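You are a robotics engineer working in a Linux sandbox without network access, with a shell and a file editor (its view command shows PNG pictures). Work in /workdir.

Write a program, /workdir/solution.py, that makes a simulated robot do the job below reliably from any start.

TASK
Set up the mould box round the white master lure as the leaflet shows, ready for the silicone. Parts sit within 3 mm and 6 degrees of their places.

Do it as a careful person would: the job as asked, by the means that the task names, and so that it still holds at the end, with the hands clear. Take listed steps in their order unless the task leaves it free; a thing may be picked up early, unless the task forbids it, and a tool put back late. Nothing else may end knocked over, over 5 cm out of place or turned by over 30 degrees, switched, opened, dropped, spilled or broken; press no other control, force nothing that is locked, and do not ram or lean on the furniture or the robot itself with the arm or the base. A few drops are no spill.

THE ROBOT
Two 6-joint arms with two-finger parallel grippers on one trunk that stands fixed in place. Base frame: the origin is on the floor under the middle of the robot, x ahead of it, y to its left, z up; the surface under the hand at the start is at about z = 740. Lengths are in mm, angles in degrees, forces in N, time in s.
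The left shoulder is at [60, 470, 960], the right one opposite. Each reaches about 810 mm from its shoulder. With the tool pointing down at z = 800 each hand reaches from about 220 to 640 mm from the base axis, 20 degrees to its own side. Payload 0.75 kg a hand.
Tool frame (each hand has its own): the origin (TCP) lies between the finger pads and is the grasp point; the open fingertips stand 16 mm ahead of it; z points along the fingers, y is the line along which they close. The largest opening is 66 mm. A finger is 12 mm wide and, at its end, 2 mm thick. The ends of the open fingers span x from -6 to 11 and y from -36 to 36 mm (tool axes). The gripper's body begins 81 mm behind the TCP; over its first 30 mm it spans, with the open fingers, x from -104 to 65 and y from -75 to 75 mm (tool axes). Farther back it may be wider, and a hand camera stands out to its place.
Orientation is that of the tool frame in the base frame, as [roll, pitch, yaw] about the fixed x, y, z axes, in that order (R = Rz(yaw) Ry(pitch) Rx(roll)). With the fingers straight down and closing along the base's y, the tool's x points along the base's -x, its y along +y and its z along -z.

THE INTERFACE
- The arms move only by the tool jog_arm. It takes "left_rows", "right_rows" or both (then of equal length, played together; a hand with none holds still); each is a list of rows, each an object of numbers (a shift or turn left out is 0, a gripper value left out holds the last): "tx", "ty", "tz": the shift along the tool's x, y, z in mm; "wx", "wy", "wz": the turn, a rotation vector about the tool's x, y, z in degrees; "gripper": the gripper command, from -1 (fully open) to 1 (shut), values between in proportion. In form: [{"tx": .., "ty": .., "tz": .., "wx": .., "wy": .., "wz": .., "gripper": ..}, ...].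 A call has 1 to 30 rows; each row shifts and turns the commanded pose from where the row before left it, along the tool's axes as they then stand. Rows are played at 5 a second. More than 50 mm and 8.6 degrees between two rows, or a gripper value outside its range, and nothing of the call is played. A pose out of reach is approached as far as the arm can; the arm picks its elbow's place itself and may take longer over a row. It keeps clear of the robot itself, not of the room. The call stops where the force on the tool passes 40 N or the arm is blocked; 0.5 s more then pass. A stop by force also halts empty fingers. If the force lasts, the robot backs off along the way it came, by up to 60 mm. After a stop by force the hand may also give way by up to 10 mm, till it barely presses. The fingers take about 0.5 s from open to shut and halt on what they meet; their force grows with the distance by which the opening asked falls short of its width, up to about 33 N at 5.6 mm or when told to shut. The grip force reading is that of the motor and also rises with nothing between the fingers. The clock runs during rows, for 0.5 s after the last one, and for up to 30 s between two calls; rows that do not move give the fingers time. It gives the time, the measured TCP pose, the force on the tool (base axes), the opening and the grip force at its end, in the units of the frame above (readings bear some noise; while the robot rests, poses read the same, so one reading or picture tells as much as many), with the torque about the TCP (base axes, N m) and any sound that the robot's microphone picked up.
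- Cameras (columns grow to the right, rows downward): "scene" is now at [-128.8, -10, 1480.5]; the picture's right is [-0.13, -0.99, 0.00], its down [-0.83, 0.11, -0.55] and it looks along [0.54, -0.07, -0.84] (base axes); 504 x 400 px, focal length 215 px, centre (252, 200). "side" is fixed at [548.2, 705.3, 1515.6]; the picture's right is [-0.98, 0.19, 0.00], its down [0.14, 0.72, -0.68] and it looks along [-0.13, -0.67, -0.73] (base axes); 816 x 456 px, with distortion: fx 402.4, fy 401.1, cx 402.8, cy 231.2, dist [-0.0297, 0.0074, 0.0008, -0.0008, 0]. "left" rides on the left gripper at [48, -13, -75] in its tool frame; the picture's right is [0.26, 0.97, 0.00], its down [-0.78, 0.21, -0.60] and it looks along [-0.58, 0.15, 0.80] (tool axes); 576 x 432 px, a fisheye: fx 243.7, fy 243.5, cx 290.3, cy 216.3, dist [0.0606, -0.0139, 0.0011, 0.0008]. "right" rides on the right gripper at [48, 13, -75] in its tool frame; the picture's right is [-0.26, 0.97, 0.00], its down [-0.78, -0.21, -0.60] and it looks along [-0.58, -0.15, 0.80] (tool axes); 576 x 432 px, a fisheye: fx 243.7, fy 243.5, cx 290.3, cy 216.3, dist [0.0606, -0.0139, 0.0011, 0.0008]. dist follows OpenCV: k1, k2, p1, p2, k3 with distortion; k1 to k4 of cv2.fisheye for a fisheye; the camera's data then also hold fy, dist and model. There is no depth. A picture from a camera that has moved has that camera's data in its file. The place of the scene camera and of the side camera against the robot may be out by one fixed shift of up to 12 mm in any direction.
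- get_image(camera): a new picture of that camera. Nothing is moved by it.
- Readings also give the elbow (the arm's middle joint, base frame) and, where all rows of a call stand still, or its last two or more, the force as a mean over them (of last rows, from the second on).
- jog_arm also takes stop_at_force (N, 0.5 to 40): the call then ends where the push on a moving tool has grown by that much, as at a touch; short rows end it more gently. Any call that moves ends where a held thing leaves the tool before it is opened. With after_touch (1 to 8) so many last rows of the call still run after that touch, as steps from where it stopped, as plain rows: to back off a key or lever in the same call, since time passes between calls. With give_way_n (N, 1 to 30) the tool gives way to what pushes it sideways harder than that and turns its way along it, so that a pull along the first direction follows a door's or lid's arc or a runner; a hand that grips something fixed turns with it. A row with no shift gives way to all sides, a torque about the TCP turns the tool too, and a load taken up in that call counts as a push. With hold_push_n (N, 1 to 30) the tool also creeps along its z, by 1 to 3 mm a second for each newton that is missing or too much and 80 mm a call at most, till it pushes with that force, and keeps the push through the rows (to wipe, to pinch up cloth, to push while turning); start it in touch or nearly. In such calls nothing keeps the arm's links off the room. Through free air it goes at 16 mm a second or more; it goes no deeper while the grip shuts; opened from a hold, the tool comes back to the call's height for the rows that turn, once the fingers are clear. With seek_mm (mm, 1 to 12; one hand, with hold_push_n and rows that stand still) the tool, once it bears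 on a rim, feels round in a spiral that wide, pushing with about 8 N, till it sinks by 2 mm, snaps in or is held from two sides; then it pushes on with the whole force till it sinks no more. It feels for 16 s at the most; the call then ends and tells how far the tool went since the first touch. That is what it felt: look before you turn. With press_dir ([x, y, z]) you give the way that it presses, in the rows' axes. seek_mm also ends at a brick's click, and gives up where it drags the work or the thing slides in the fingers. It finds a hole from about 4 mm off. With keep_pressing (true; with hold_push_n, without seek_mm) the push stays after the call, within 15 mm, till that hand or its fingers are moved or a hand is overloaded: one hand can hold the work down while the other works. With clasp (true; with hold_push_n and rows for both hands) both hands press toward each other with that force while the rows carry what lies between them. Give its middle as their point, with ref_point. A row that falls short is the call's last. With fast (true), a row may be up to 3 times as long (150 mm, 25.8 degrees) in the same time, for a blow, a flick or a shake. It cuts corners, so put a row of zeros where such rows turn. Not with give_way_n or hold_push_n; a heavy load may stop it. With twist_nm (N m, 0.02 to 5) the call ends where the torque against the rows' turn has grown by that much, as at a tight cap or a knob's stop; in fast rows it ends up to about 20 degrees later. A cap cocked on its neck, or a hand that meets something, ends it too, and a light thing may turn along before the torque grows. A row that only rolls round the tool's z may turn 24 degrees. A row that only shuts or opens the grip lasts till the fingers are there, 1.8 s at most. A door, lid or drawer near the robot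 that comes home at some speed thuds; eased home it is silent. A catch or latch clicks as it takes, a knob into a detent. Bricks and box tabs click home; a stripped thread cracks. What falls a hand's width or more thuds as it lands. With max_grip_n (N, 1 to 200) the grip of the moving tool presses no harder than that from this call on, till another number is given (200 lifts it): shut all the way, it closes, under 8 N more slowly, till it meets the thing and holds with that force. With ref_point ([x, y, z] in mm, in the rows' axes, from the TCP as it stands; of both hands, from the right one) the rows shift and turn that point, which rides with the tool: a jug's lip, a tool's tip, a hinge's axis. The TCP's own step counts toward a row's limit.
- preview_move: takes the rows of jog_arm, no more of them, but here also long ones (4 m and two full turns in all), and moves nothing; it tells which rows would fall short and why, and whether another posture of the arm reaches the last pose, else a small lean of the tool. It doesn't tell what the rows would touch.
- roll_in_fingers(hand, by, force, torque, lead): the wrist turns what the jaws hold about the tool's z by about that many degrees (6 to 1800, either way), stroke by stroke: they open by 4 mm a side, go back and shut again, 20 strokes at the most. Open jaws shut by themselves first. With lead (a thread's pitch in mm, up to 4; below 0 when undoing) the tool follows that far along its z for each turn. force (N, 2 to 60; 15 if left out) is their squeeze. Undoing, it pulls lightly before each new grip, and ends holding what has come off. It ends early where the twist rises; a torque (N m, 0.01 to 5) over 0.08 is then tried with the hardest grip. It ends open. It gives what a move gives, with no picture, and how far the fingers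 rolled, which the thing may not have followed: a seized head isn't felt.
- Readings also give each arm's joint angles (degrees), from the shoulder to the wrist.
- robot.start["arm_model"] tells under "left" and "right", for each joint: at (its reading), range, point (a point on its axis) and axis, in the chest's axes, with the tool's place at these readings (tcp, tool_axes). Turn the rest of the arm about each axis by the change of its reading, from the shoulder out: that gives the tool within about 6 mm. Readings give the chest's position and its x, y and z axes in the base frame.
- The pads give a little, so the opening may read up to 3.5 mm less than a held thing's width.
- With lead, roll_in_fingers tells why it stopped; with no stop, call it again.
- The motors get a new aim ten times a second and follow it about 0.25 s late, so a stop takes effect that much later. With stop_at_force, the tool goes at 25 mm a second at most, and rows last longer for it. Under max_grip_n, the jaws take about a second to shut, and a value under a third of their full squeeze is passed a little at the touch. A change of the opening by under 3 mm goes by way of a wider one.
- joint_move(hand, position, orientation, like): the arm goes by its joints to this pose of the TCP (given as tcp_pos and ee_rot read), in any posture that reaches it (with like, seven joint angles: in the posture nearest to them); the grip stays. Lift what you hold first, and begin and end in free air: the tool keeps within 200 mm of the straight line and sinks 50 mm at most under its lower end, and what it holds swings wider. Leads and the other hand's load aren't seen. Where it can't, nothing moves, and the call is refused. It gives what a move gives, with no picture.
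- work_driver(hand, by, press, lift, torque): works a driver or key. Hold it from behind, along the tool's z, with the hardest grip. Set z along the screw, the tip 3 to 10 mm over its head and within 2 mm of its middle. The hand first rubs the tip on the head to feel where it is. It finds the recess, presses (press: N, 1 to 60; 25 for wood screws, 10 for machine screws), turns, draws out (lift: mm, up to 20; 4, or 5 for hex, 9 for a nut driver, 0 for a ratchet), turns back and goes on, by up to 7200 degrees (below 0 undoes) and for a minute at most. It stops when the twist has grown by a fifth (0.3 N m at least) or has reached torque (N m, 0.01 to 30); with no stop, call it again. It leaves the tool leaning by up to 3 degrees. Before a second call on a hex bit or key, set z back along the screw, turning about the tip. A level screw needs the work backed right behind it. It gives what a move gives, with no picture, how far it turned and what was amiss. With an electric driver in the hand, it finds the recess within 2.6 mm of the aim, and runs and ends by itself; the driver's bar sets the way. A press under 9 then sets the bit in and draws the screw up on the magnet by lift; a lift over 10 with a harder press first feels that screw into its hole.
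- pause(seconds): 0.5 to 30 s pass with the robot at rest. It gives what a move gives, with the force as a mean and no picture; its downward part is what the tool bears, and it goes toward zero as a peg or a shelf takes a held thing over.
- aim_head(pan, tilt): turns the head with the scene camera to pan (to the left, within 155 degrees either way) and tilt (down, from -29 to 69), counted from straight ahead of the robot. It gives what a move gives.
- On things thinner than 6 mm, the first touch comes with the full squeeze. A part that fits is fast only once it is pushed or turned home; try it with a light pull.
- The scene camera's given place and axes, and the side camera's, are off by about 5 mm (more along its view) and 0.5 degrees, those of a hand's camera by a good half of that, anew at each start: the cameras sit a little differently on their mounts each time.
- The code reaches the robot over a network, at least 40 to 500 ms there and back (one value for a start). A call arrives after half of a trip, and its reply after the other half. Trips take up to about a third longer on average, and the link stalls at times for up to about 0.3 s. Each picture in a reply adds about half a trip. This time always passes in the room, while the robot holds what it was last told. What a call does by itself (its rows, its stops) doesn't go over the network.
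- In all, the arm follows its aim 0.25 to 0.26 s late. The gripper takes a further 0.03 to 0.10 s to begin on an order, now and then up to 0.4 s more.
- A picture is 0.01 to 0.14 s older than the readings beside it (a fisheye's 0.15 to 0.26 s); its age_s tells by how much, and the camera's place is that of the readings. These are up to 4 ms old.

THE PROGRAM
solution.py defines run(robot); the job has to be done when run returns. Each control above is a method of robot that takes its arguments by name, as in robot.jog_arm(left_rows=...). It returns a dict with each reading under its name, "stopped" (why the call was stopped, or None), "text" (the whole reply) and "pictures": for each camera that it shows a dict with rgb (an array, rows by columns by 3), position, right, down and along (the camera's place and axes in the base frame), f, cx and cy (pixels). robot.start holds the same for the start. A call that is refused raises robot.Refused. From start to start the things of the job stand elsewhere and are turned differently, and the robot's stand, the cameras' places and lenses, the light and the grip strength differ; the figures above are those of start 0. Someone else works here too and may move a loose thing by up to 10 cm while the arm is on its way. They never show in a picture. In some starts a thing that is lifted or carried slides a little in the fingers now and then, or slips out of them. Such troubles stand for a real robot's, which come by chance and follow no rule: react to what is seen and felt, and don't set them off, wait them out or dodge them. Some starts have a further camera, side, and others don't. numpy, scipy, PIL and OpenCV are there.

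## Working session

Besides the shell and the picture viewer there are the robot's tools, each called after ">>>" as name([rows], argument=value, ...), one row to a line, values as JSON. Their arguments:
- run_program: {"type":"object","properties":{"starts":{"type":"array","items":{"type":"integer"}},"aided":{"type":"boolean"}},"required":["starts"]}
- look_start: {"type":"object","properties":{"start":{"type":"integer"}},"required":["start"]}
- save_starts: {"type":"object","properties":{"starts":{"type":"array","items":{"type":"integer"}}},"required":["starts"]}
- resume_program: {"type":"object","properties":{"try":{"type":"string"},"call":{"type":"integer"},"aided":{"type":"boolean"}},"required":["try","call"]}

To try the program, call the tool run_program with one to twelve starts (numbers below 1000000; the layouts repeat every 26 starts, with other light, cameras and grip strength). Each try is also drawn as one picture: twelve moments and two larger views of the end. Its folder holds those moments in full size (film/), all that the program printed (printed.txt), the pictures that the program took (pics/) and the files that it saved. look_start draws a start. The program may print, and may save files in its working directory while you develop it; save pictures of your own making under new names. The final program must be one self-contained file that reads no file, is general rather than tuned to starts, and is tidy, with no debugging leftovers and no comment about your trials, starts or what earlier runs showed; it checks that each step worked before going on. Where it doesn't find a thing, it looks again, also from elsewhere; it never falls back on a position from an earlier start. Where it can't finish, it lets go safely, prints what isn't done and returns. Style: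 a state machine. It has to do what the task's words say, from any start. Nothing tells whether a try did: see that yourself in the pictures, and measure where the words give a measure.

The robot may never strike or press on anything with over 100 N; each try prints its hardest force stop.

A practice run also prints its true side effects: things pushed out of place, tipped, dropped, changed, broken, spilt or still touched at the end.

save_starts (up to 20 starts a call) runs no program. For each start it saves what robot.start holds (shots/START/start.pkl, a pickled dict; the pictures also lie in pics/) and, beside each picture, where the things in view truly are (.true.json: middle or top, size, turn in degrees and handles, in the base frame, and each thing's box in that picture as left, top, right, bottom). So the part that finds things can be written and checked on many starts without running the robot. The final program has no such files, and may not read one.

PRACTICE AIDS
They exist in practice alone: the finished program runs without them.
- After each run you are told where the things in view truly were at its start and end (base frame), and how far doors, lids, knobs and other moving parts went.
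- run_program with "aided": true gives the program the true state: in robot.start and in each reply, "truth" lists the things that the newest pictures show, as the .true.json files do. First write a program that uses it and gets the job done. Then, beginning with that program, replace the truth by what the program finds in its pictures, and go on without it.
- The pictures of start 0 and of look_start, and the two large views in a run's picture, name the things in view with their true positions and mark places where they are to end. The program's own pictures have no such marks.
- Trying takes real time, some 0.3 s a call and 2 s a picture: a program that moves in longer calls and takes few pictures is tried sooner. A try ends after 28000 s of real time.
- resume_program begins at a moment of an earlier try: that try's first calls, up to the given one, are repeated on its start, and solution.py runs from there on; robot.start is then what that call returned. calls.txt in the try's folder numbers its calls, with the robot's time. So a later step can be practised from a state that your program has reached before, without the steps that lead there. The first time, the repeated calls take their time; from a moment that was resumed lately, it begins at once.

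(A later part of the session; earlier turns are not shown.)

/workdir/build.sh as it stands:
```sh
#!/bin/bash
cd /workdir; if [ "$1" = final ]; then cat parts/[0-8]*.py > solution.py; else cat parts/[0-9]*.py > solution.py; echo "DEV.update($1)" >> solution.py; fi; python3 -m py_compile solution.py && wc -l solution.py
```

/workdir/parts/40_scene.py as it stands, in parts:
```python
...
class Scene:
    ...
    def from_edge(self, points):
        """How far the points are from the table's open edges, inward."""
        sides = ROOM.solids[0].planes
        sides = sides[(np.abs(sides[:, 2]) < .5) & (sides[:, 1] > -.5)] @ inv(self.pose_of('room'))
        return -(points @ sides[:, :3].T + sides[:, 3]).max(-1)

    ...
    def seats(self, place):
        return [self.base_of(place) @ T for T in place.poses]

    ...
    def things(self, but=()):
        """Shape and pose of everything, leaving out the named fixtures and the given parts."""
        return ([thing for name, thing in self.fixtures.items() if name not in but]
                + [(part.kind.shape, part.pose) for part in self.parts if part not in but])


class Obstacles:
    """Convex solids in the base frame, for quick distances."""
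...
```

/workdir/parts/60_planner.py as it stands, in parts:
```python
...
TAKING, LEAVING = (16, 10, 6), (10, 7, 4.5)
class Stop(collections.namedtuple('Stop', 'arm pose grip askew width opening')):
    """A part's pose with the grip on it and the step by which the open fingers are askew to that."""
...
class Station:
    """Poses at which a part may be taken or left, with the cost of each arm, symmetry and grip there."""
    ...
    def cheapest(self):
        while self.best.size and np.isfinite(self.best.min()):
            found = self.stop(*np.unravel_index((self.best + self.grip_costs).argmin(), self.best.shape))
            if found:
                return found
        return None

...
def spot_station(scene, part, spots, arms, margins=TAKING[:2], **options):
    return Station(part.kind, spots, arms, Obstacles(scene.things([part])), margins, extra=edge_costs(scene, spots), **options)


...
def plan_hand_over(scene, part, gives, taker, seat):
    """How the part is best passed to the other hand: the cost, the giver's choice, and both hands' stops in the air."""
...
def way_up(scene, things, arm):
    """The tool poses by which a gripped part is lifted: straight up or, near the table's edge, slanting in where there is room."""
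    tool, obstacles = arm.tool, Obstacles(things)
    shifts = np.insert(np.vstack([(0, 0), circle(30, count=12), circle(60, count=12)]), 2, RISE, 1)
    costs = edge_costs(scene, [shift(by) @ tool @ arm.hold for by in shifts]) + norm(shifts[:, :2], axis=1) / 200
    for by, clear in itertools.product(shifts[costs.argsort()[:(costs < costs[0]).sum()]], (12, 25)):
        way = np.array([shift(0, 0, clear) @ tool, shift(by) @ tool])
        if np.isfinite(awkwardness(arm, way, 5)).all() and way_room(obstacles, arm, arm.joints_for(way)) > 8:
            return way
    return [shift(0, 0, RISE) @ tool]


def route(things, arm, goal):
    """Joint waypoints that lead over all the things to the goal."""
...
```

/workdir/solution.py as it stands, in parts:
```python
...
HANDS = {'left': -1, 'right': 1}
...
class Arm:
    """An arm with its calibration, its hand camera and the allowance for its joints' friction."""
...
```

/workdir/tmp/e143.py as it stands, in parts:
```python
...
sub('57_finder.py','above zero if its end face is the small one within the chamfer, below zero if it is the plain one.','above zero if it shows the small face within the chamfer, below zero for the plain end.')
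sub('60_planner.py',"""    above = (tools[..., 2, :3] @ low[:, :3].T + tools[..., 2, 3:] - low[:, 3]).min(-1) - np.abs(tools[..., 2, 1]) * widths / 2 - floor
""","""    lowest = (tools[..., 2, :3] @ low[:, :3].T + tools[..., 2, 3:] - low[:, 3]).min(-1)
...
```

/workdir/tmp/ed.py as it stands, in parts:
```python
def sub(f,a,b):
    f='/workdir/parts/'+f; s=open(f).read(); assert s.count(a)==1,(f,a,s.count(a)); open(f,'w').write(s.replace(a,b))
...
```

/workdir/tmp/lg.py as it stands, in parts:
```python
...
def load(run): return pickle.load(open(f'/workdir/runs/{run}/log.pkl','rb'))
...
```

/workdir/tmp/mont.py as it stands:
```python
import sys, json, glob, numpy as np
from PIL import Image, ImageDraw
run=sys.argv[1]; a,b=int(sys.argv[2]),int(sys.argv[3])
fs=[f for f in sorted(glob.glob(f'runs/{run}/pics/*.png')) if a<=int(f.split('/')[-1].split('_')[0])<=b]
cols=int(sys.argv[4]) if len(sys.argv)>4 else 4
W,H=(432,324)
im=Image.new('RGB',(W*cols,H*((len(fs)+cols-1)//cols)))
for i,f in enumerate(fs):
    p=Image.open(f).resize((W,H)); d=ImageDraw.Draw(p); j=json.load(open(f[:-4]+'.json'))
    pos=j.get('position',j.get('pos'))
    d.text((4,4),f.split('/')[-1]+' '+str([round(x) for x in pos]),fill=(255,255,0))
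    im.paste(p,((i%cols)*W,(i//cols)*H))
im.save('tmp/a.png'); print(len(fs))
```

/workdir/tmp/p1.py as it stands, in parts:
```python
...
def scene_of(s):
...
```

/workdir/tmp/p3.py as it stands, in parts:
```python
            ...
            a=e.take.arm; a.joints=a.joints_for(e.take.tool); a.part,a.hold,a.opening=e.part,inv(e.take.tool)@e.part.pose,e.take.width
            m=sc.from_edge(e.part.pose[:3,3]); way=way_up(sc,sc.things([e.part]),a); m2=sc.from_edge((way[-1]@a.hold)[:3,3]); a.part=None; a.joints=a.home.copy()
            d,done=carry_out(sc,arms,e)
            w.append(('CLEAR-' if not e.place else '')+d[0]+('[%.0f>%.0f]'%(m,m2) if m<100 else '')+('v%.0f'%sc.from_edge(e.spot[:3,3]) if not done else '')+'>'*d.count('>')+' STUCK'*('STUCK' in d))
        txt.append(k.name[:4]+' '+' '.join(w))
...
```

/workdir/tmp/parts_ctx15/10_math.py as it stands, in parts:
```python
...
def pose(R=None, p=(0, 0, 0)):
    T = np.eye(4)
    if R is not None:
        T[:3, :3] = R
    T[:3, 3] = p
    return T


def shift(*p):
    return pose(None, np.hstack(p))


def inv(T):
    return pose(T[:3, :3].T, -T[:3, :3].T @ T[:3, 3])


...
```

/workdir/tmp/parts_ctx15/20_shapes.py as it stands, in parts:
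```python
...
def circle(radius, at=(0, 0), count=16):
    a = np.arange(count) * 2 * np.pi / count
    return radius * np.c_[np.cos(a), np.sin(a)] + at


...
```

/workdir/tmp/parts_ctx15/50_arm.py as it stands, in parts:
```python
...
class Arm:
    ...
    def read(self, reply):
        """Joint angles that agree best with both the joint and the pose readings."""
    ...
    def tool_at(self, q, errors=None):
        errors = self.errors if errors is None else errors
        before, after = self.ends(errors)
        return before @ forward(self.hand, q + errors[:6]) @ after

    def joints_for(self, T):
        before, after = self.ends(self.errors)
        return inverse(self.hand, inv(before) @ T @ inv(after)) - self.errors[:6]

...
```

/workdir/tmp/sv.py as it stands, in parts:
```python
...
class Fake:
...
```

```bash
cd /workdir/tmp; python3 - <<'E'
from ed import *
sub('60_planner.py','''np.vstack([(0, 0), circle(30, count=12), circle(60, count=12)])''','''np.vstack([(0, 0), *(circle(radius, count=12) for radius in (30, 60, 90))])''')
s=open('p3.py').read()
s=s.replace("; a.part=None; a.joints=a.home.copy()","""
            a.joints=a.joints_for(way[-1]); around=Obstacles(sc.things([e.part])); held=Stop(a,None,inv(a.hold),None,e.take.width,None); note=''
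            lv=spot_station(sc,e.part,[e.spot],[a],LEAVING,held=held).cheapest() if e.spot is not None else not e.passed and Station(k,sc.seats(e.place),[a],around,LEAVING,held).cheapest()
            if not lv and e.spot is None:
                lv=plan_hand_over(sc,e.part,[(0,held)],[b for b in arms if b is not a][0],Station(k,sc.seats(e.place),arms,around,LEAVING))[2]; note='H%.0f,%.0f'%(sc.from_edge(lv.pose[:3,3]),lv.pose[2,3]) if lv else 'H?'
            if lv:
                try:
                    Q=[a.joints]+route(sc.things([e.part]),a,a.joints_for(shift(0,0,k.rise*(not note))@lv.tool))
                    M=[sc.from_edge((a.tool_at(p+(q-p)*u)@a.hold)[:3,3]) for p,q in zip(Q,Q[1:]) for u in np.linspace(0,1,20)]
                    if min(M)<min(M[0],M[-1],100)-8: note+='!ROUTE%.0f'%min(M)
                except Setback: note+='!NOROUTE'
            a.part=None; a.joints=a.home.copy()""").replace("+' STUCK'*","+note+' STUCK'*")
open('p3.py','w').write(s)
E
export OMP_NUM_THREADS=1 OPENBLAS_NUM_THREADS=1; (timeout 560 python3 p3.py 10 15 0 1 2 3 4 5 6 7 8 9 11 > p3a.txt 2>&1 &) ; timeout 560 python3 p3.py 12 13 14 16 17 18 19 20 21 22 23 24 25 > p3b.txt 2>&1; sleep 15; cat p3a.txt p3b.txt
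```

```text
10 17s bed r[92>118] | lure lv136 r | wedg l | peg lv132 l l r r | post r[19>97] r[67>97] r r | long r r | shor r r
15 7s bed l[91>121] | lure l | wedg l | peg lv127 l l l r | post l r[67>97] r r[42>102] | long r r | shor r r
0 17s bed l | lure l | wedg l | peg rv163 r[37>115] l l r | post rv153 r r r[25>115] r[79>109] | long r r | shor r r
1 26s bed l | lure lv83 r[83>83] | wedg l | peg lv105 lv93 l[65>121] l r[93>123] r | post rv276 r r[89>89]!ROUTE66 r r | long r r | shor r r
2 18s bed l | lure lv101 r | wedg l[40>100] | peg lv92 l r[92>122] l l | post rv109 r r r r | long r r | shor r r
3 14s bed lv109 r | lure lv111 r | wedg lv115 r | peg l r[18>96] r[77>107] l[67>97] | post r r l[88>118] r[34>124] | long r r | shor r>H118,950!ROUTE40 r
4 16s bed l | lure lv105 r | wedg l | peg lv117 l l r r | post r r r r[54>114] | long r r | shor r r
5 5s bed l | lure l | wedg r | peg l l l l | post r r r r | long r r | shor r r
6 10s bed l[90>120]>H214,928 | lure lv174 r | wedg r | peg l l r r[78>108] | post r[46>106] r r r | long r r | shor r>H216,925 r
7 9s bed l | lure r[51>111] | wedg r[69>99] | peg l l[54>114] l l | post rv139 r[38>38] l r[71>101] r[70>100] | long r r | shor r>H86,886 r
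8 11s bed r[85>115] | lure l | wedg l | peg l r l l | post rv106 l r r r | long r r | shor r>H161,956 r
9 15s bed l | lure l | wedg l | peg lv108 l l r l | post rv268 r l[23>101] r[47>107] r[65>125] | long r>H88,958 r | shor r r
11 30s bed lv52 r[52>52] | lure lv114 r | wedg r | peg lv139 l l r[60>112] r | post rv138 l l r r | long r r | shor r>H95,914!ROUTE68 r
12 10s bed l | lure l | wedg l | peg l l[75>105] l l[71>101] | post r r l[26>104] r[99>99] | long r>H95,951 r | shor r r
13 17s bed r[68>98] | lure lv108 r | wedg l | peg r r l l[97>97] | post r r[23>101] r[94>124] r | long r r | shor r r
14 23s bed l[54>114] | lure l | wedg lv103 r | peg lv98 lv94 l r[94>124] l r[98>98] | post rv141 r r r r[18>108] | long r>H153,953 r | shor r r
16 27s bed l | lure l | wedg lv112 r | peg lv118 r l r[52>112] l | post r l[25>115] r r[78>108] | long r r | shor r>H102,928 r
17 11s bed l | lure lv226 l | wedg l | peg r[66>126] l l l | post r r r r[80>110] | long r>H87,973 r | shor r r
18 22s bed lv163 r | lure r[92>122] | wedg lv174 r | peg l[31>121]v184 l l l r | post rv118 r[73>103] l r r | long r r | shor r>H156,875 r
19 11s bed r | lure lv109 r | wedg lv110 l | peg r[47>99] l l l | post l[43>89] r[17>107] r[96>96] r | long r r | shor r>H189,949 r
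20 15s bed r | lure r[89>119] | wedg r | peg l l r r[35>125] | post rv111 r[13>103]v117 r l r[17>107] r | long r r | shor r r
21 11s bed l[60>120] | lure lv147 l | wedg lv99 r[99>99] | peg l l l l | post r r r[74>104] r[30>120] | long r>H89,929 r | shor r r
22 15s bed l[57>117]v78 r[78>104] | lure lv54 r[54>106] | wedg l | peg lv102 l l r[64>116] r | post rv89 r[89>119] r r[86>116] r | long r r | shor r r
23 14s bed l[98>98] | lure lv111 r | wedg lv132 r | peg l l l r[92>122] | post r l[84>114] r r | long r r | shor r r
24 22s bed lv147 r | lure lv173 r | wedg r[91>121] | peg l l r[82>112] r[76>106] | post rv109 r[71>101]v100 r l r[91>121] r[78>108] | long r r | shor r>H87,975 r
25 14s bed r[88>118] | lure l | wedg lv137 r | peg lv112 r l l r | post r r r[24>70] r[83>113] | long r r | shor r r
```

```bash
cd /workdir; ./build.sh final; cp solution.py tmp/final_v2.py; md5sum solution.py; awk 'length>130 {print FILENAME": "FNR": "length}' solution.py; python3 -c "import solution" && echo ok; python3 -m pyflakes solution.py 2>&1 | head; diff tmp/final_v1.py solution.py
```

```text
2460 solution.py
a43285b5dd0ea8cdacd758a16e35e96f  solution.py
solution.py: 1734: 131
ok
python3.13: No module named pyflakes
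788a789,794
>     def from_edge(self, points):
>         """How far the points are from the table's open edges, inward."""
>         sides = ROOM.solids[0].planes
>         sides = sides[(np.abs(sides[:, 2]) < .5) & (sides[:, 1] > -.5)] @ inv(self.pose_of('room'))
>         return -(points @ sides[:, :3].T + sides[:, 3]).max(-1)
> 
1419a1426,1427
> # A part is kept so far in from the table's edge where it can be, so that it stays on the table if it falls.
> SAFE_INSIDE = 110.
1480c1488
<     def __init__(self, kind, poses, arms, obstacles, margins, held=None, skews=None, drop=0):
---
>     def __init__(self, kind, poses, arms, obstacles, margins, held=None, skews=None, drop=0, extra=0):
1495c1503
<         self.costs += (norm(self.skews, axis=1) / 7 + 3 * self.skews.any(1))[:, None, None]
---
>         self.costs += (norm(self.skews, axis=1) / 7 + 3 * self.skews.any(1) + extra)[:, None, None]
1540a1549,1556
> def edge_costs(scene, poses):
>     return (np.maximum(SAFE_INSIDE - scene.from_edge(np.reshape(poses, (-1, 4, 4))[:, :3, 3]), 0) / 35) ** 2
> 
> 
> def spot_station(scene, part, spots, arms, margins=TAKING[:2], **options):
>     return Station(part.kind, spots, arms, Obstacles(scene.things([part])), margins, extra=edge_costs(scene, spots), **options)
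> 
> 
1653,1654c1669
<         spots = Station(part.kind, free_spots(scene, part), arms, start.obstacles, TAKING[:2])
<         stops = cheapest_chain(start, seat, spots)[1]
---
>         stops = cheapest_chain(start, seat, spot_station(scene, part, free_spots(scene, part), arms))[1]
1687c1702
<             stops = cheapest_chain(start, Station(other.kind, spots[:len(spots) // 3], arms, start.obstacles, TAKING[:2]))[1]
---
>             stops = cheapest_chain(start, spot_station(scene, other, spots[:len(spots) // 3], arms))[1]
1717a1733,1744
> def way_up(scene, things, arm):
>     """The tool poses by which a gripped part is lifted: straight up or, near the table's edge, slanting in where there is room."""
>     tool, obstacles = arm.tool, Obstacles(things)
>     shifts = np.insert(np.vstack([(0, 0), *(circle(radius, count=12) for radius in (30, 60, 90))]), 2, RISE, 1)
>     costs = edge_costs(scene, [shift(by) @ tool @ arm.hold for by in shifts]) + norm(shifts[:, :2], axis=1) / 200
>     for by, clear in itertools.product(shifts[costs.argsort()[:(costs < costs[0]).sum()]], (12, 25)):
>         way = np.array([shift(0, 0, clear) @ tool, shift(by) @ tool])
>         if np.isfinite(awkwardness(arm, way, 5)).all() and way_room(obstacles, arm, arm.joints_for(way)) > 8:
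>             return way
>     return [shift(0, 0, RISE) @ tool]
> 
> 
2230c2257,2258
<         self.slide(shift(0, 0, RISE) @ arm.tool)
---
>         for tool in way_up(self.scene, self.in_way(arm), arm):
>             self.slide(tool)
2260c2288
<             self.leave = Station(kind, spots(), [arm], around, LEAVING, held, drop=drop).cheapest()
---
>             self.leave = spot_station(self.scene, part, spots(), [arm], LEAVING, held=held, drop=drop).cheapest()
```

```bash
cd /workdir/tmp; python3 - <<'E'
from ed import *
sub('60_planner.py','''The tool poses by which a gripped part is lifted: straight up or, near the table's edge, slanting in where there is room.''','''The tool poses that lift a gripped part: straight up or, near the table's edge, slanting in where there is room.''')
E
python3 - <<'E'
from p1 import *
st=pickle.load(open('/workdir/shots/0/start.pkl','rb')); arms=[Arm(Fake(st),h) for h in HANDS]; sc=scene_of(3)
print(spot_station(sc,sc.parts[0],[],arms).cheapest())
E
cd ..; ./build.sh final; cp solution.py tmp/final_v2.py; md5sum solution.py; awk 'length>130 {print FILENAME": "FNR": "length}' solution.py
```

```text
None
2460 solution.py
a5792bc1a8fb3b6b2849e787ed58f182  solution.py
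```

>>> run_program(starts=[224,225,226,227,228,229,230,231])

```text
start 224: the program ran to its end; ended at 1264 s after 690 calls; force stops 0; side effects: none; picture: runs/027_start224/film.png
truly, at the start (base frame, mm): mould plate middle [467.0, -28.0, 751.0], turned -90.0 degrees; parting bed middle [355.0, 269.0, 757.0], turned 60.0 degrees; master lure middle [349.0, 40.0, 749.0], turned -82.0 degrees; sprue wedge middle [741.0, 356.0, 750.0], turned -34.0 degrees; brass key peg middle [550.0, 68.0, 750.0], turned 79.0 degrees; brass key peg middle [567.0, 399.0, 759.0], turned -105.0 degrees; brass key peg middle [424.0, 406.0, 744.0], turned -170.0 degrees; brass key peg middle [299.0, 65.0, 750.0], turned -104.0 degrees; grooved corner post middle [272.0, -67.0, 771.0], turned -138.0 degrees; grooved corner post middle [325.0, -173.0, 771.0], turned -15.0 degrees; grooved corner post middle [431.0, -287.0, 780.0], turned -46.0 degrees; grooved corner post middle [688.0, -435.0, 750.0], turned -117.0 degrees; long mould wall middle [599.0, -387.0, 777.0], turned -89.0 degrees; long mould wall middle [534.0, -389.0, 777.0], turned -89.0 degrees; short mould wall middle [468.0, -335.0, 777.0], turned -89.0 degrees; short mould wall middle [470.0, -445.0, 777.0], turned -89.0 degrees
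truly, at the end (base frame, mm): mould plate middle [467.0, -28.0, 751.0], turned -90.0 degrees; parting bed middle [467.0, -28.0, 768.0], turned 90.0 degrees; master lure middle [464.0, -38.0, 777.0], turned 90.0 degrees; sprue wedge middle [469.0, 56.0, 780.0], turned 89.0 degrees; brass key peg middle [448.0, -107.0, 778.0], turned -162.0 degrees; brass key peg middle [449.0, 38.0, 778.0], turned -122.0 degrees; brass key peg middle [487.0, 38.0, 778.0], turned -2.0 degrees; brass key peg middle [485.0, -107.0, 778.0], turned 174.0 degrees; grooved corner post middle [500.0, 75.0, 782.0], turned -91.0 degrees; grooved corner post middle [499.0, -131.0, 782.0], turned -91.0 degrees; grooved corner post middle [436.0, 76.0, 782.0], turned 179.0 degrees; grooved corner post middle [434.0, -131.0, 782.0], turned 90.0 degrees; long mould wall middle [499.0, -29.0, 788.0], turned -90.0 degrees; long mould wall middle [435.0, -28.0, 788.0], turned -91.0 degrees; short mould wall middle [467.0, -131.0, 788.0], turned 179.0 degrees; short mould wall middle [468.0, 75.0, 788.0], turned 180.0 degrees

start 225: the program ran to its end; ended at 1133 s after 592 calls; force stops 0; side effects: none; picture: runs/027_start225/film.png
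truly, at the start (base frame, mm): mould plate middle [439.0, -3.0, 751.0], turned 154.0 degrees; parting bed middle [368.0, 267.0, 757.0], turned -90.0 degrees; master lure middle [714.0, 309.0, 749.0], turned -80.0 degrees; sprue wedge middle [571.0, 134.0, 750.0], turned -167.0 degrees; brass key peg middle [314.0, 204.0, 759.0], turned 132.0 degrees; brass key peg middle [431.0, 205.0, 759.0], turned -107.0 degrees; brass key peg middle [449.0, 379.0, 759.0], turned 68.0 degrees; brass key peg middle [560.0, 413.0, 750.0], turned -130.0 degrees; grooved corner post middle [470.0, -355.0, 780.0], turned -127.0 degrees; grooved corner post middle [613.0, -342.0, 771.0], turned 84.0 degrees; grooved corner post middle [574.0, -204.0, 753.0], turned 0.0 degrees; grooved corner post middle [329.0, -280.0, 780.0], turned 163.0 degrees; long mould wall middle [568.0, -363.0, 777.0], turned -90.0 degrees; long mould wall middle [503.0, -363.0, 777.0], turned -90.0 degrees; short mould wall middle [438.0, -308.0, 777.0], turned -90.0 degrees; short mould wall middle [438.0, -418.0, 777.0], turned -90.0 degrees
truly, at the end (base frame, mm): mould plate middle [439.0, -3.0, 751.0], turned 154.0 degrees; parting bed middle [439.0, -2.0, 768.0], turned 154.0 degrees; master lure middle [446.0, -9.0, 777.0], turned 154.0 degrees; sprue wedge middle [363.0, 34.0, 780.0], turned 155.0 degrees; brass key peg middle [518.0, -20.0, 778.0], turned -39.0 degrees; brass key peg middle [371.0, 10.0, 778.0], turned -131.0 degrees; brass key peg middle [501.0, -54.0, 778.0], turned 164.0 degrees; brass key peg middle [387.0, 44.0, 778.0], turned -178.0 degrees; grooved corner post middle [517.0, -77.0, 782.0], turned -116.0 degrees; grooved corner post middle [360.0, 72.0, 782.0], turned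 154.0 degrees; grooved corner post middle [546.0, -19.0, 782.0], turned 154.0 degrees; grooved corner post middle [332.0, 13.0, 782.0], turned 155.0 degrees; long mould wall middle [425.0, -32.0, 788.0], turned 154.0 degrees; long mould wall middle [454.0, 26.0, 788.0], turned -26.0 degrees; short mould wall middle [532.0, -47.0, 788.0], turned -116.0 degrees; short mould wall middle [346.0, 44.0, 788.0], turned -117.0 degrees
GRASP: the post was not gripped

start 226: the program ran to its end; ended at 1546 s after 528 calls; force stops 0; side effects: none; picture: runs/027_start226/film.png
truly, at the start (base frame, mm): mould plate middle [530.0, -31.0, 751.0], turned -105.0 degrees; parting bed middle [358.0, 302.0, 757.0], turned -89.0 degrees; master lure middle [339.0, 31.0, 749.0], turned -83.0 degrees; sprue wedge middle [692.0, 257.0, 750.0], turned -127.0 degrees; brass key peg middle [617.0, 331.0, 750.0], turned -152.0 degrees; brass key peg middle [276.0, 298.0, 744.0], turned -90.0 degrees; brass key peg middle [420.0, 302.0, 759.0], turned -54.0 degrees; brass key peg middle [465.0, 381.0, 759.0], turned -158.0 degrees; grooved corner post middle [527.0, -226.0, 771.0], turned -82.0 degrees; grooved corner post middle [413.0, -509.0, 771.0], turned -179.0 degrees; grooved corner post middle [322.0, -500.0, 771.0], turned 80.0 degrees; grooved corner post middle [653.0, -383.0, 750.0], turned 106.0 degrees; long mould wall middle [568.0, -363.0, 777.0], turned -90.0 degrees; long mould wall middle [503.0, -363.0, 777.0], turned -90.0 degrees; short mould wall middle [438.0, -308.0, 777.0], turned -90.0 degrees; short mould wall middle [438.0, -418.0, 777.0], turned -90.0 degrees
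truly, at the end (base frame, mm): mould plate middle [530.0, -31.0, 751.0], turned -105.0 degrees; parting bed middle [531.0, -30.0, 768.0], turned -105.0 degrees; master lure middle [534.0, -21.0, 777.0], turned -105.0 degrees; sprue wedge middle [772.0, 250.0, 750.0], turned -127.0 degrees; brass key peg middle [617.0, 331.0, 750.0], turned -152.0 degrees; brass key peg middle [276.0, 298.0, 744.0], turned -90.0 degrees; brass key peg middle [420.0, 302.0, 759.0], turned -54.0 degrees; brass key peg middle [465.0, 381.0, 759.0], turned -158.0 degrees; grooved corner post middle [527.0, -226.0, 771.0], turned -82.0 degrees; grooved corner post middle [413.0, -509.0, 771.0], turned -179.0 degrees; grooved corner post middle [322.0, -500.0, 771.0], turned 80.0 degrees; grooved corner post middle [653.0, -383.0, 750.0], turned 106.0 degrees; long mould wall middle [568.0, -363.0, 777.0], turned -90.0 degrees; long mould wall middle [503.0, -363.0, 777.0], turned -90.0 degrees; short mould wall middle [438.0, -308.0, 777.0], turned -90.0 degrees; short mould wall middle [438.0, -418.0, 777.0], turned -90.0 degrees
GRASP: the hand was stopped
CHOOSE: no way was found to move the wedge
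CHOOSE: no way was found to move the wedge
CHOOSE: no way was found to move the wedge
CHOOSE: no way was found to move the wedge
CHOOSE: no way was found to move the wedge
CHOOSE: no way was found to move the wedge
CHOOSE: no way was found to move the wedge
CHOOSE: no way was found to move the wedge
CHOOSE: no way was found to move the wedge
CHOOSE: no way was found to move the wedge
CHOOSE: no way was found to move the wedge
CHOOSE: no way was found to move the wedge
CHOOSE: no way was found to move the wedge
CHOOSE: no way was found to move the wedge
CHOOSE: no way was found to move the wedge
CHOOSE: no way was found to move the wedge
CHOOSE: no way was found to move the wedge
CHOOSE: no way was found to move the wedge
CHOOSE: no way was found to move the wedge
CHOOSE: no way was found to move the wedge
CHOOSE: no way was found to move the wedge
CHOOSE: no way was found to move the wedge
CHOOSE: no way was found to move the wedge
CHOOSE: no way was found to move the wedge
Not done: a wedge is not in its place.
Not done: a peg is not in its place.
Not done: a peg is not in its place.
Not done: a peg is not in its place.
Not done: a peg is not in its place.
Not done: a post is not in its place.
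Not done: a post is not in its place.
Not done: a post is not in its place.
Not done: a post is not in its place.
Not done: a long wall is not in its place.
Not done: a long wall is not in its place.
Not done: a short wall is not in its place.
Not done: a short wall is not in its place.

start 227: the program ran to its end; ended at 1157 s after 618 calls; force stops 0; side effects: none; picture: runs/027_start227/film.png
truly, at the start (base frame, mm): mould plate middle [471.0, -55.0, 751.0], turned -92.0 degrees; parting bed middle [353.0, 128.0, 756.0], turned 93.0 degrees; master lure middle [478.0, 117.0, 749.0], turned 1.0 degrees; sprue wedge middle [583.0, 41.0, 750.0], turned -43.0 degrees; brass key peg middle [617.0, 416.0, 750.0], turned 9.0 degrees; brass key peg middle [296.0, 202.0, 750.0], turned -116.0 degrees; brass key peg middle [601.0, 96.0, 750.0], turned 18.0 degrees; brass key peg middle [412.0, 292.0, 759.0], turned -155.0 degrees; grooved corner post middle [458.0, -499.0, 771.0], turned -9.0 degrees; grooved corner post middle [347.0, -181.0, 771.0], turned -131.0 degrees; grooved corner post middle [294.0, -178.0, 771.0], turned -169.0 degrees; grooved corner post middle [268.0, -334.0, 771.0], turned 75.0 degrees; long mould wall middle [598.0, -346.0, 777.0], turned -89.0 degrees; long mould wall middle [533.0, -347.0, 777.0], turned -89.0 degrees; short mould wall middle [467.0, -293.0, 777.0], turned -89.0 degrees; short mould wall middle [469.0, -403.0, 777.0], turned -89.0 degrees
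truly, at the end (base frame, mm): mould plate middle [471.0, -55.0, 751.0], turned -92.0 degrees; parting bed middle [471.0, -55.0, 768.0], turned 88.0 degrees; master lure middle [469.0, -63.0, 777.0], turned 89.0 degrees; sprue wedge middle [474.0, 29.0, 780.0], turned 88.0 degrees; brass key peg middle [493.0, 11.0, 778.0], turned -26.0 degrees; brass key peg middle [488.0, -134.0, 778.0], turned 132.0 degrees; brass key peg middle [449.0, -133.0, 778.0], turned 40.0 degrees; brass key peg middle [455.0, 12.0, 778.0], turned -103.0 degrees; grooved corner post middle [435.0, -157.0, 782.0], turned -1.0 degrees; grooved corner post middle [499.0, -159.0, 782.0], turned 178.0 degrees; grooved corner post middle [507.0, 47.0, 782.0], turned 177.0 degrees; grooved corner post middle [443.0, 49.0, 782.0], turned -92.0 degrees; long mould wall middle [503.0, -56.0, 788.0], turned -92.0 degrees; long mould wall middle [439.0, -54.0, 788.0], turned -93.0 degrees; short mould wall middle [468.0, -158.0, 788.0], turned 177.0 degrees; short mould wall middle [475.0, 49.0, 788.0], turned 178.0 degrees

start 228: the program ran to its end; ended at 1070 s after 540 calls; force stops 0; side effects: none; picture: runs/027_start228/film.png
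truly, at the start (base frame, mm): mould plate middle [476.0, -175.0, 751.0], turned -90.0 degrees; parting bed middle [378.0, 131.0, 757.0], turned -89.0 degrees; master lure middle [337.0, -178.0, 749.0], turned 87.0 degrees; sprue wedge middle [578.0, -96.0, 750.0], turned 54.0 degrees; brass key peg middle [549.0, 296.0, 750.0], turned -13.0 degrees; brass key peg middle [282.0, 27.0, 750.0], turned -105.0 degrees; brass key peg middle [476.0, 242.0, 759.0], turned -176.0 degrees; brass key peg middle [571.0, -40.0, 750.0], turned 129.0 degrees; grooved corner post middle [411.0, -600.0, 771.0], turned -102.0 degrees; grooved corner post middle [265.0, -371.0, 771.0], turned -9.0 degrees; grooved corner post middle [653.0, -494.0, 750.0], turned 97.0 degrees; grooved corner post middle [261.0, -504.0, 750.0], turned -15.0 degrees; long mould wall middle [567.0, -459.0, 777.0], turned -90.0 degrees; long mould wall middle [502.0, -459.0, 777.0], turned -90.0 degrees; short mould wall middle [437.0, -404.0, 777.0], turned -90.0 degrees; short mould wall middle [437.0, -514.0, 777.0], turned -90.0 degrees
truly, at the end (base frame, mm): mould plate middle [476.0, -175.0, 751.0], turned -90.0 degrees; parting bed middle [476.0, -176.0, 768.0], turned -90.0 degrees; master lure middle [477.0, -166.0, 777.0], turned -89.0 degrees; sprue wedge middle [477.0, -260.0, 780.0], turned -90.0 degrees; brass key peg middle [458.0, -97.0, 778.0], turned -150.0 degrees; brass key peg middle [496.0, -243.0, 778.0], turned -136.0 degrees; brass key peg middle [496.0, -97.0, 778.0], turned -78.0 degrees; grooved corner post middle [508.0, -279.0, 782.0], turned -90.0 degrees; grooved corner post middle [443.0, -279.0, 782.0], turned 0.0 degrees; grooved corner post middle [444.0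, -73.0, 782.0], turned 179.0 degrees; grooved corner post middle [509.0, -73.0, 782.0], turned -90.0 degrees; long mould wall middle [509.0, -176.0, 788.0], turned -90.0 degrees; long mould wall middle [444.0, -176.0, 788.0], turned -91.0 degrees; short mould wall middle [477.0, -73.0, 788.0], turned 180.0 degrees; short mould wall middle [477.0, -279.0, 788.0], turned 0.0 degrees; wall board middle [452.0, -459.0, 751.0], turned -90.0 degrees

start 229: the program ran to its end; ended at 1729 s after 477 calls; force stops 0; side effects: none; picture: runs/027_start229/film.png
truly, at the start (base frame, mm): mould plate middle [473.0, -37.0, 751.0], turned 149.0 degrees; parting bed middle [307.0, 286.0, 757.0], turned 85.0 degrees; master lure middle [726.0, 332.0, 749.0], turned -152.0 degrees; sprue wedge middle [457.0, 221.0, 759.0], turned 144.0 degrees; brass key peg middle [405.0, 324.0, 759.0], turned 30.0 degrees; brass key peg middle [423.0, 266.0, 759.0], turned 83.0 degrees; brass key peg middle [612.0, 207.0, 750.0], turned -163.0 degrees; brass key peg middle [505.0, 261.0, 759.0], turned -178.0 degrees; grooved corner post middle [674.0, -365.0, 750.0], turned 73.0 degrees; grooved corner post middle [389.0, -189.0, 771.0], turned -178.0 degrees; grooved corner post middle [279.0, -162.0, 771.0], turned -79.0 degrees; grooved corner post middle [323.0, -223.0, 771.0], turned -171.0 degrees; long mould wall middle [594.0, -347.0, 777.0], turned -88.0 degrees; long mould wall middle [529.0, -349.0, 777.0], turned -88.0 degrees; short mould wall middle [462.0, -297.0, 777.0], turned -88.0 degrees; short mould wall middle [466.0, -407.0, 777.0], turned -88.0 degrees
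truly, at the end (base frame, mm): mould plate middle [472.0, -38.0, 751.0], turned 149.0 degrees; parting bed middle [473.0, -39.0, 768.0], turned -31.0 degrees; master lure middle [583.0, -11.0, 749.0], turned -31.0 degrees; sprue wedge middle [457.0, 221.0, 759.0], turned 144.0 degrees; brass key peg middle [405.0, 324.0, 759.0], turned 30.0 degrees; brass key peg middle [423.0, 266.0, 759.0], turned 83.0 degrees; brass key peg middle [612.0, 207.0, 750.0], turned -163.0 degrees; brass key peg middle [505.0, 261.0, 759.0], turned -178.0 degrees; grooved corner post middle [674.0, -365.0, 750.0], turned 73.0 degrees; grooved corner post middle [389.0, -189.0, 771.0], turned -178.0 degrees; grooved corner post middle [279.0, -162.0, 771.0], turned -79.0 degrees; grooved corner post middle [323.0, -223.0, 771.0], turned -171.0 degrees; long mould wall middle [594.0, -347.0, 777.0], turned -88.0 degrees; long mould wall middle [529.0, -349.0, 777.0], turned -88.0 degrees; short mould wall middle [462.0, -297.0, 777.0], turned -88.0 degrees; short mould wall middle [466.0, -407.0, 777.0], turned -88.0 degrees
SET_DOWN: the place is out of reach
CHECK: the lure did not stay where it was set down
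GRASP: the lure was not gripped
CHOOSE: no way was found to move the lure
CHOOSE: no way was found to move the lure
CHOOSE: no way was found to move the lure
CHOOSE: no way was found to move the lure
CHOOSE: no way was found to move the lure
CHOOSE: no way was found to move the lure
CHOOSE: no way was found to move the lure
CHOOSE: no way was found to move the lure
CHOOSE: no way was found to move the lure
CHOOSE: no way was found to move the lure
CHOOSE: no way was found to move the lure
CHOOSE: no way was found to move the lure
CHOOSE: no way was found to move the lure
CHOOSE: no way was found to move the lure
CHOOSE: no way was found to move the lure
CHOOSE: no way was found to move the lure
CHOOSE: no way was found to move the lure
CHOOSE: no way was found to move the lure
CHOOSE: no way was found to move the lure
CHOOSE: no way was found to move the lure
CHOOSE: no way was found to move the lure
CHOOSE: no way was found to move the lure
Not done: a lure is not in its place.
Not done: a wedge is not in its place.
Not done: a peg is not in its place.
Not done: a peg is not in its place.
Not done: a peg is not in its place.
Not done: a peg is not in its place.
Not done: a post is not in its place.
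Not done: a post is not in its place.
Not done: a post is not in its place.
Not done: a post is not in its place.
Not done: a long wall is not in its place.
Not done: a long wall is not in its place.
Not done: a short wall is not in its place.
Not done: a short wall is not in its place.

start 230: the program ran to its end; ended at 1426 s after 767 calls; force stops 0; side effects: none; picture: runs/027_start230/film.png
truly, at the start (base frame, mm): mould plate middle [538.0, -122.0, 751.0], turned -82.0 degrees; parting bed middle [407.0, 273.0, 756.0], turned 90.0 degrees; master lure middle [677.0, 335.0, 749.0], turned 179.0 degrees; sprue wedge middle [574.0, 340.0, 754.0], turned 66.0 degrees; brass key peg middle [744.0, 224.0, 750.0], turned -150.0 degrees; brass key peg middle [413.0, 7.0, 750.0], turned 67.0 degrees; brass key peg middle [532.0, 255.0, 759.0], turned -179.0 degrees; brass key peg middle [532.0, 103.0, 759.0], turned 96.0 degrees; grooved corner post middle [751.0, -320.0, 750.0], turned 84.0 degrees; grooved corner post middle [652.0, -114.0, 771.0], turned -81.0 degrees; grooved corner post middle [515.0, -518.0, 780.0], turned 54.0 degrees; grooved corner post middle [436.0, -320.0, 780.0], turned 24.0 degrees; long mould wall middle [676.0, -406.0, 777.0], turned -87.0 degrees; long mould wall middle [611.0, -409.0, 777.0], turned -87.0 degrees; short mould wall middle [543.0, -358.0, 777.0], turned -87.0 degrees; short mould wall middle [549.0, -468.0, 777.0], turned -87.0 degrees
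truly, at the end (base frame, mm): mould plate middle [540.0, -121.0, 751.0], turned -81.0 degrees; parting bed middle [541.0, -121.0, 768.0], turned -81.0 degrees; master lure middle [540.0, -110.0, 777.0], turned -80.0 degrees; sprue wedge middle [554.0, -203.0, 780.0], turned -83.0 degrees; brass key peg middle [533.0, -188.0, 778.0], turned 24.0 degrees; brass key peg middle [570.0, -182.0, 778.0], turned 43.0 degrees; brass key peg middle [510.0, -46.0, 778.0], turned 49.0 degrees; brass key peg middle [547.0, -40.0, 778.0], turned 11.0 degrees; grooved corner post middle [492.0, -24.0, 782.0], turned -81.0 degrees; grooved corner post middle [556.0, -14.0, 782.0], turned -81.0 degrees; grooved corner post middle [524.0, -228.0, 782.0], turned 100.0 degrees; grooved corner post middle [588.0, -218.0, 782.0], turned 9.0 degrees; long mould wall middle [508.0, -126.0, 788.0], turned -81.0 degrees; long mould wall middle [573.0, -115.0, 788.0], turned -81.0 degrees; short mould wall middle [556.0, -222.0, 788.0], turned -171.0 degrees; short mould wall middle [525.0, -19.0, 788.0], turned 8.0 degrees
GRASP: the wedge was not gripped

start 231: the program ran to its end; ended at 1270 s after 727 calls; force stops 0; side effects: none; picture: runs/027_start231/film.png
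truly, at the start (base frame, mm): mould plate middle [498.0, -54.0, 751.0], turned -84.0 degrees; parting bed middle [344.0, 257.0, 757.0], turned 123.0 degrees; master lure middle [715.0, 381.0, 749.0], turned -134.0 degrees; sprue wedge middle [566.0, 434.0, 750.0], turned 10.0 degrees; brass key peg middle [510.0, 151.0, 759.0], turned 78.0 degrees; brass key peg middle [513.0, 190.0, 759.0], turned 109.0 degrees; brass key peg middle [586.0, 217.0, 759.0], turned 52.0 degrees; brass key peg middle [340.0, -10.0, 750.0], turned 41.0 degrees; grooved corner post middle [631.0, -249.0, 750.0], turned -171.0 degrees; grooved corner post middle [534.0, -325.0, 780.0], turned -157.0 degrees; grooved corner post middle [333.0, -210.0, 771.0], turned -75.0 degrees; grooved corner post middle [410.0, -480.0, 780.0], turned -38.0 degrees; long mould wall middle [568.0, -363.0, 777.0], turned -90.0 degrees; long mould wall middle [503.0, -363.0, 777.0], turned -90.0 degrees; short mould wall middle [438.0, -308.0, 777.0], turned -90.0 degrees; short mould wall middle [438.0, -418.0, 777.0], turned -90.0 degrees
truly, at the end (base frame, mm): mould plate middle [501.0, -56.0, 751.0], turned -84.0 degrees; parting bed middle [502.0, -56.0, 768.0], turned -84.0 degrees; master lure middle [504.0, -47.0, 777.0], turned -85.0 degrees; sprue wedge middle [511.0, -139.0, 780.0], turned -84.0 degrees; brass key peg middle [513.0, 25.0, 778.0], turned 79.0 degrees; brass key peg middle [490.0, -124.0, 778.0], turned 8.0 degrees; brass key peg middle [475.0, 20.0, 778.0], turned 52.0 degrees; brass key peg middle [527.0, -121.0, 778.0], turned 29.0 degrees; grooved corner post middle [523.0, 50.0, 782.0], turned -174.0 degrees; grooved corner post middle [544.0, -156.0, 782.0],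 turned -174.0 degrees; grooved corner post middle [479.0, -162.0, 782.0], turned -85.0 degrees; grooved corner post middle [458.0, 43.0, 782.0], turned -84.0 degrees; long mould wall middle [534.0, -52.0, 788.0], turned -84.0 degrees; long mould wall middle [469.0, -60.0, 788.0], turned -84.0 degrees; short mould wall middle [513.0, -159.0, 788.0], turned -175.0 degrees; short mould wall middle [492.0, 47.0, 788.0], turned 6.0 degrees
SEAT: the post would not go into its place
```

```bash
cd /workdir; python3 - <<'E'
import json,glob
for f in sorted(glob.glob('runs/027_start229/pics/*.json')):
    n=int(f.split('/')[-1].split('_')[0])
    if 50<n<260:
        j=json.load(open(f)); print(f.split('/')[-1][:-5],[round(x) for x in j['position']],end='; ')
E
python3 tmp/mont.py 027_start229 95 175 4
```

```text
054_left [288, 302, 898]; 060_left [290, 302, 854]; 065_left [351, 302, 898]; 068_left [493, -23, 908]; 070_left [492, -24, 876]; 087_left [496, -32, 914]; 090_left [700, 342, 882]; 096_left [689, 343, 837]; 100_left [688, 343, 876]; 104_left [629, 420, 895]; 110_left [436, 100, 953]; 116_left [435, 99, 948]; 123_right [461, -28, 942]; 128_left [528, 38, 946]; 132_left [348, 160, 899]; 138_right [440, 58, 970]; 144_left [431, 18, 930]; 147_left [509, 104, 858]; 153_left [511, 108, 813]; 163_right [442, -123, 956]; 168_left [528, 164, 900]; 173_right [411, -74, 914]; 176_right [550, -23, 941]; 181_left [523, 89, 930]; 188_right [521, -24, 968]; 190_right [465, -132, 935]; 192_right [576, -111, 937]; 194_right [520, -130, 932]; 198_left [441, 63, 928]; 204_right [415, -120, 922]; 207_right [452, -139, 930]; 212_left [605, 147, 898]; 215_left [545, 24, 945]; 217_left [487, 120, 981]; 222_left [525, 3, 937]; 225_left [433, 54, 941]; 229_right [517, -88, 942]; 232_left [483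, 129, 938]; 235_right [554, -135, 968]; 240_right [447, -110, 906]; 243_left [496, -43, 954]; 246_left [449, 92, 890]; 250_left [576, 113, 966]; 253_left [525, 70, 985]; 259_right [434, -131, 930]; 15
```

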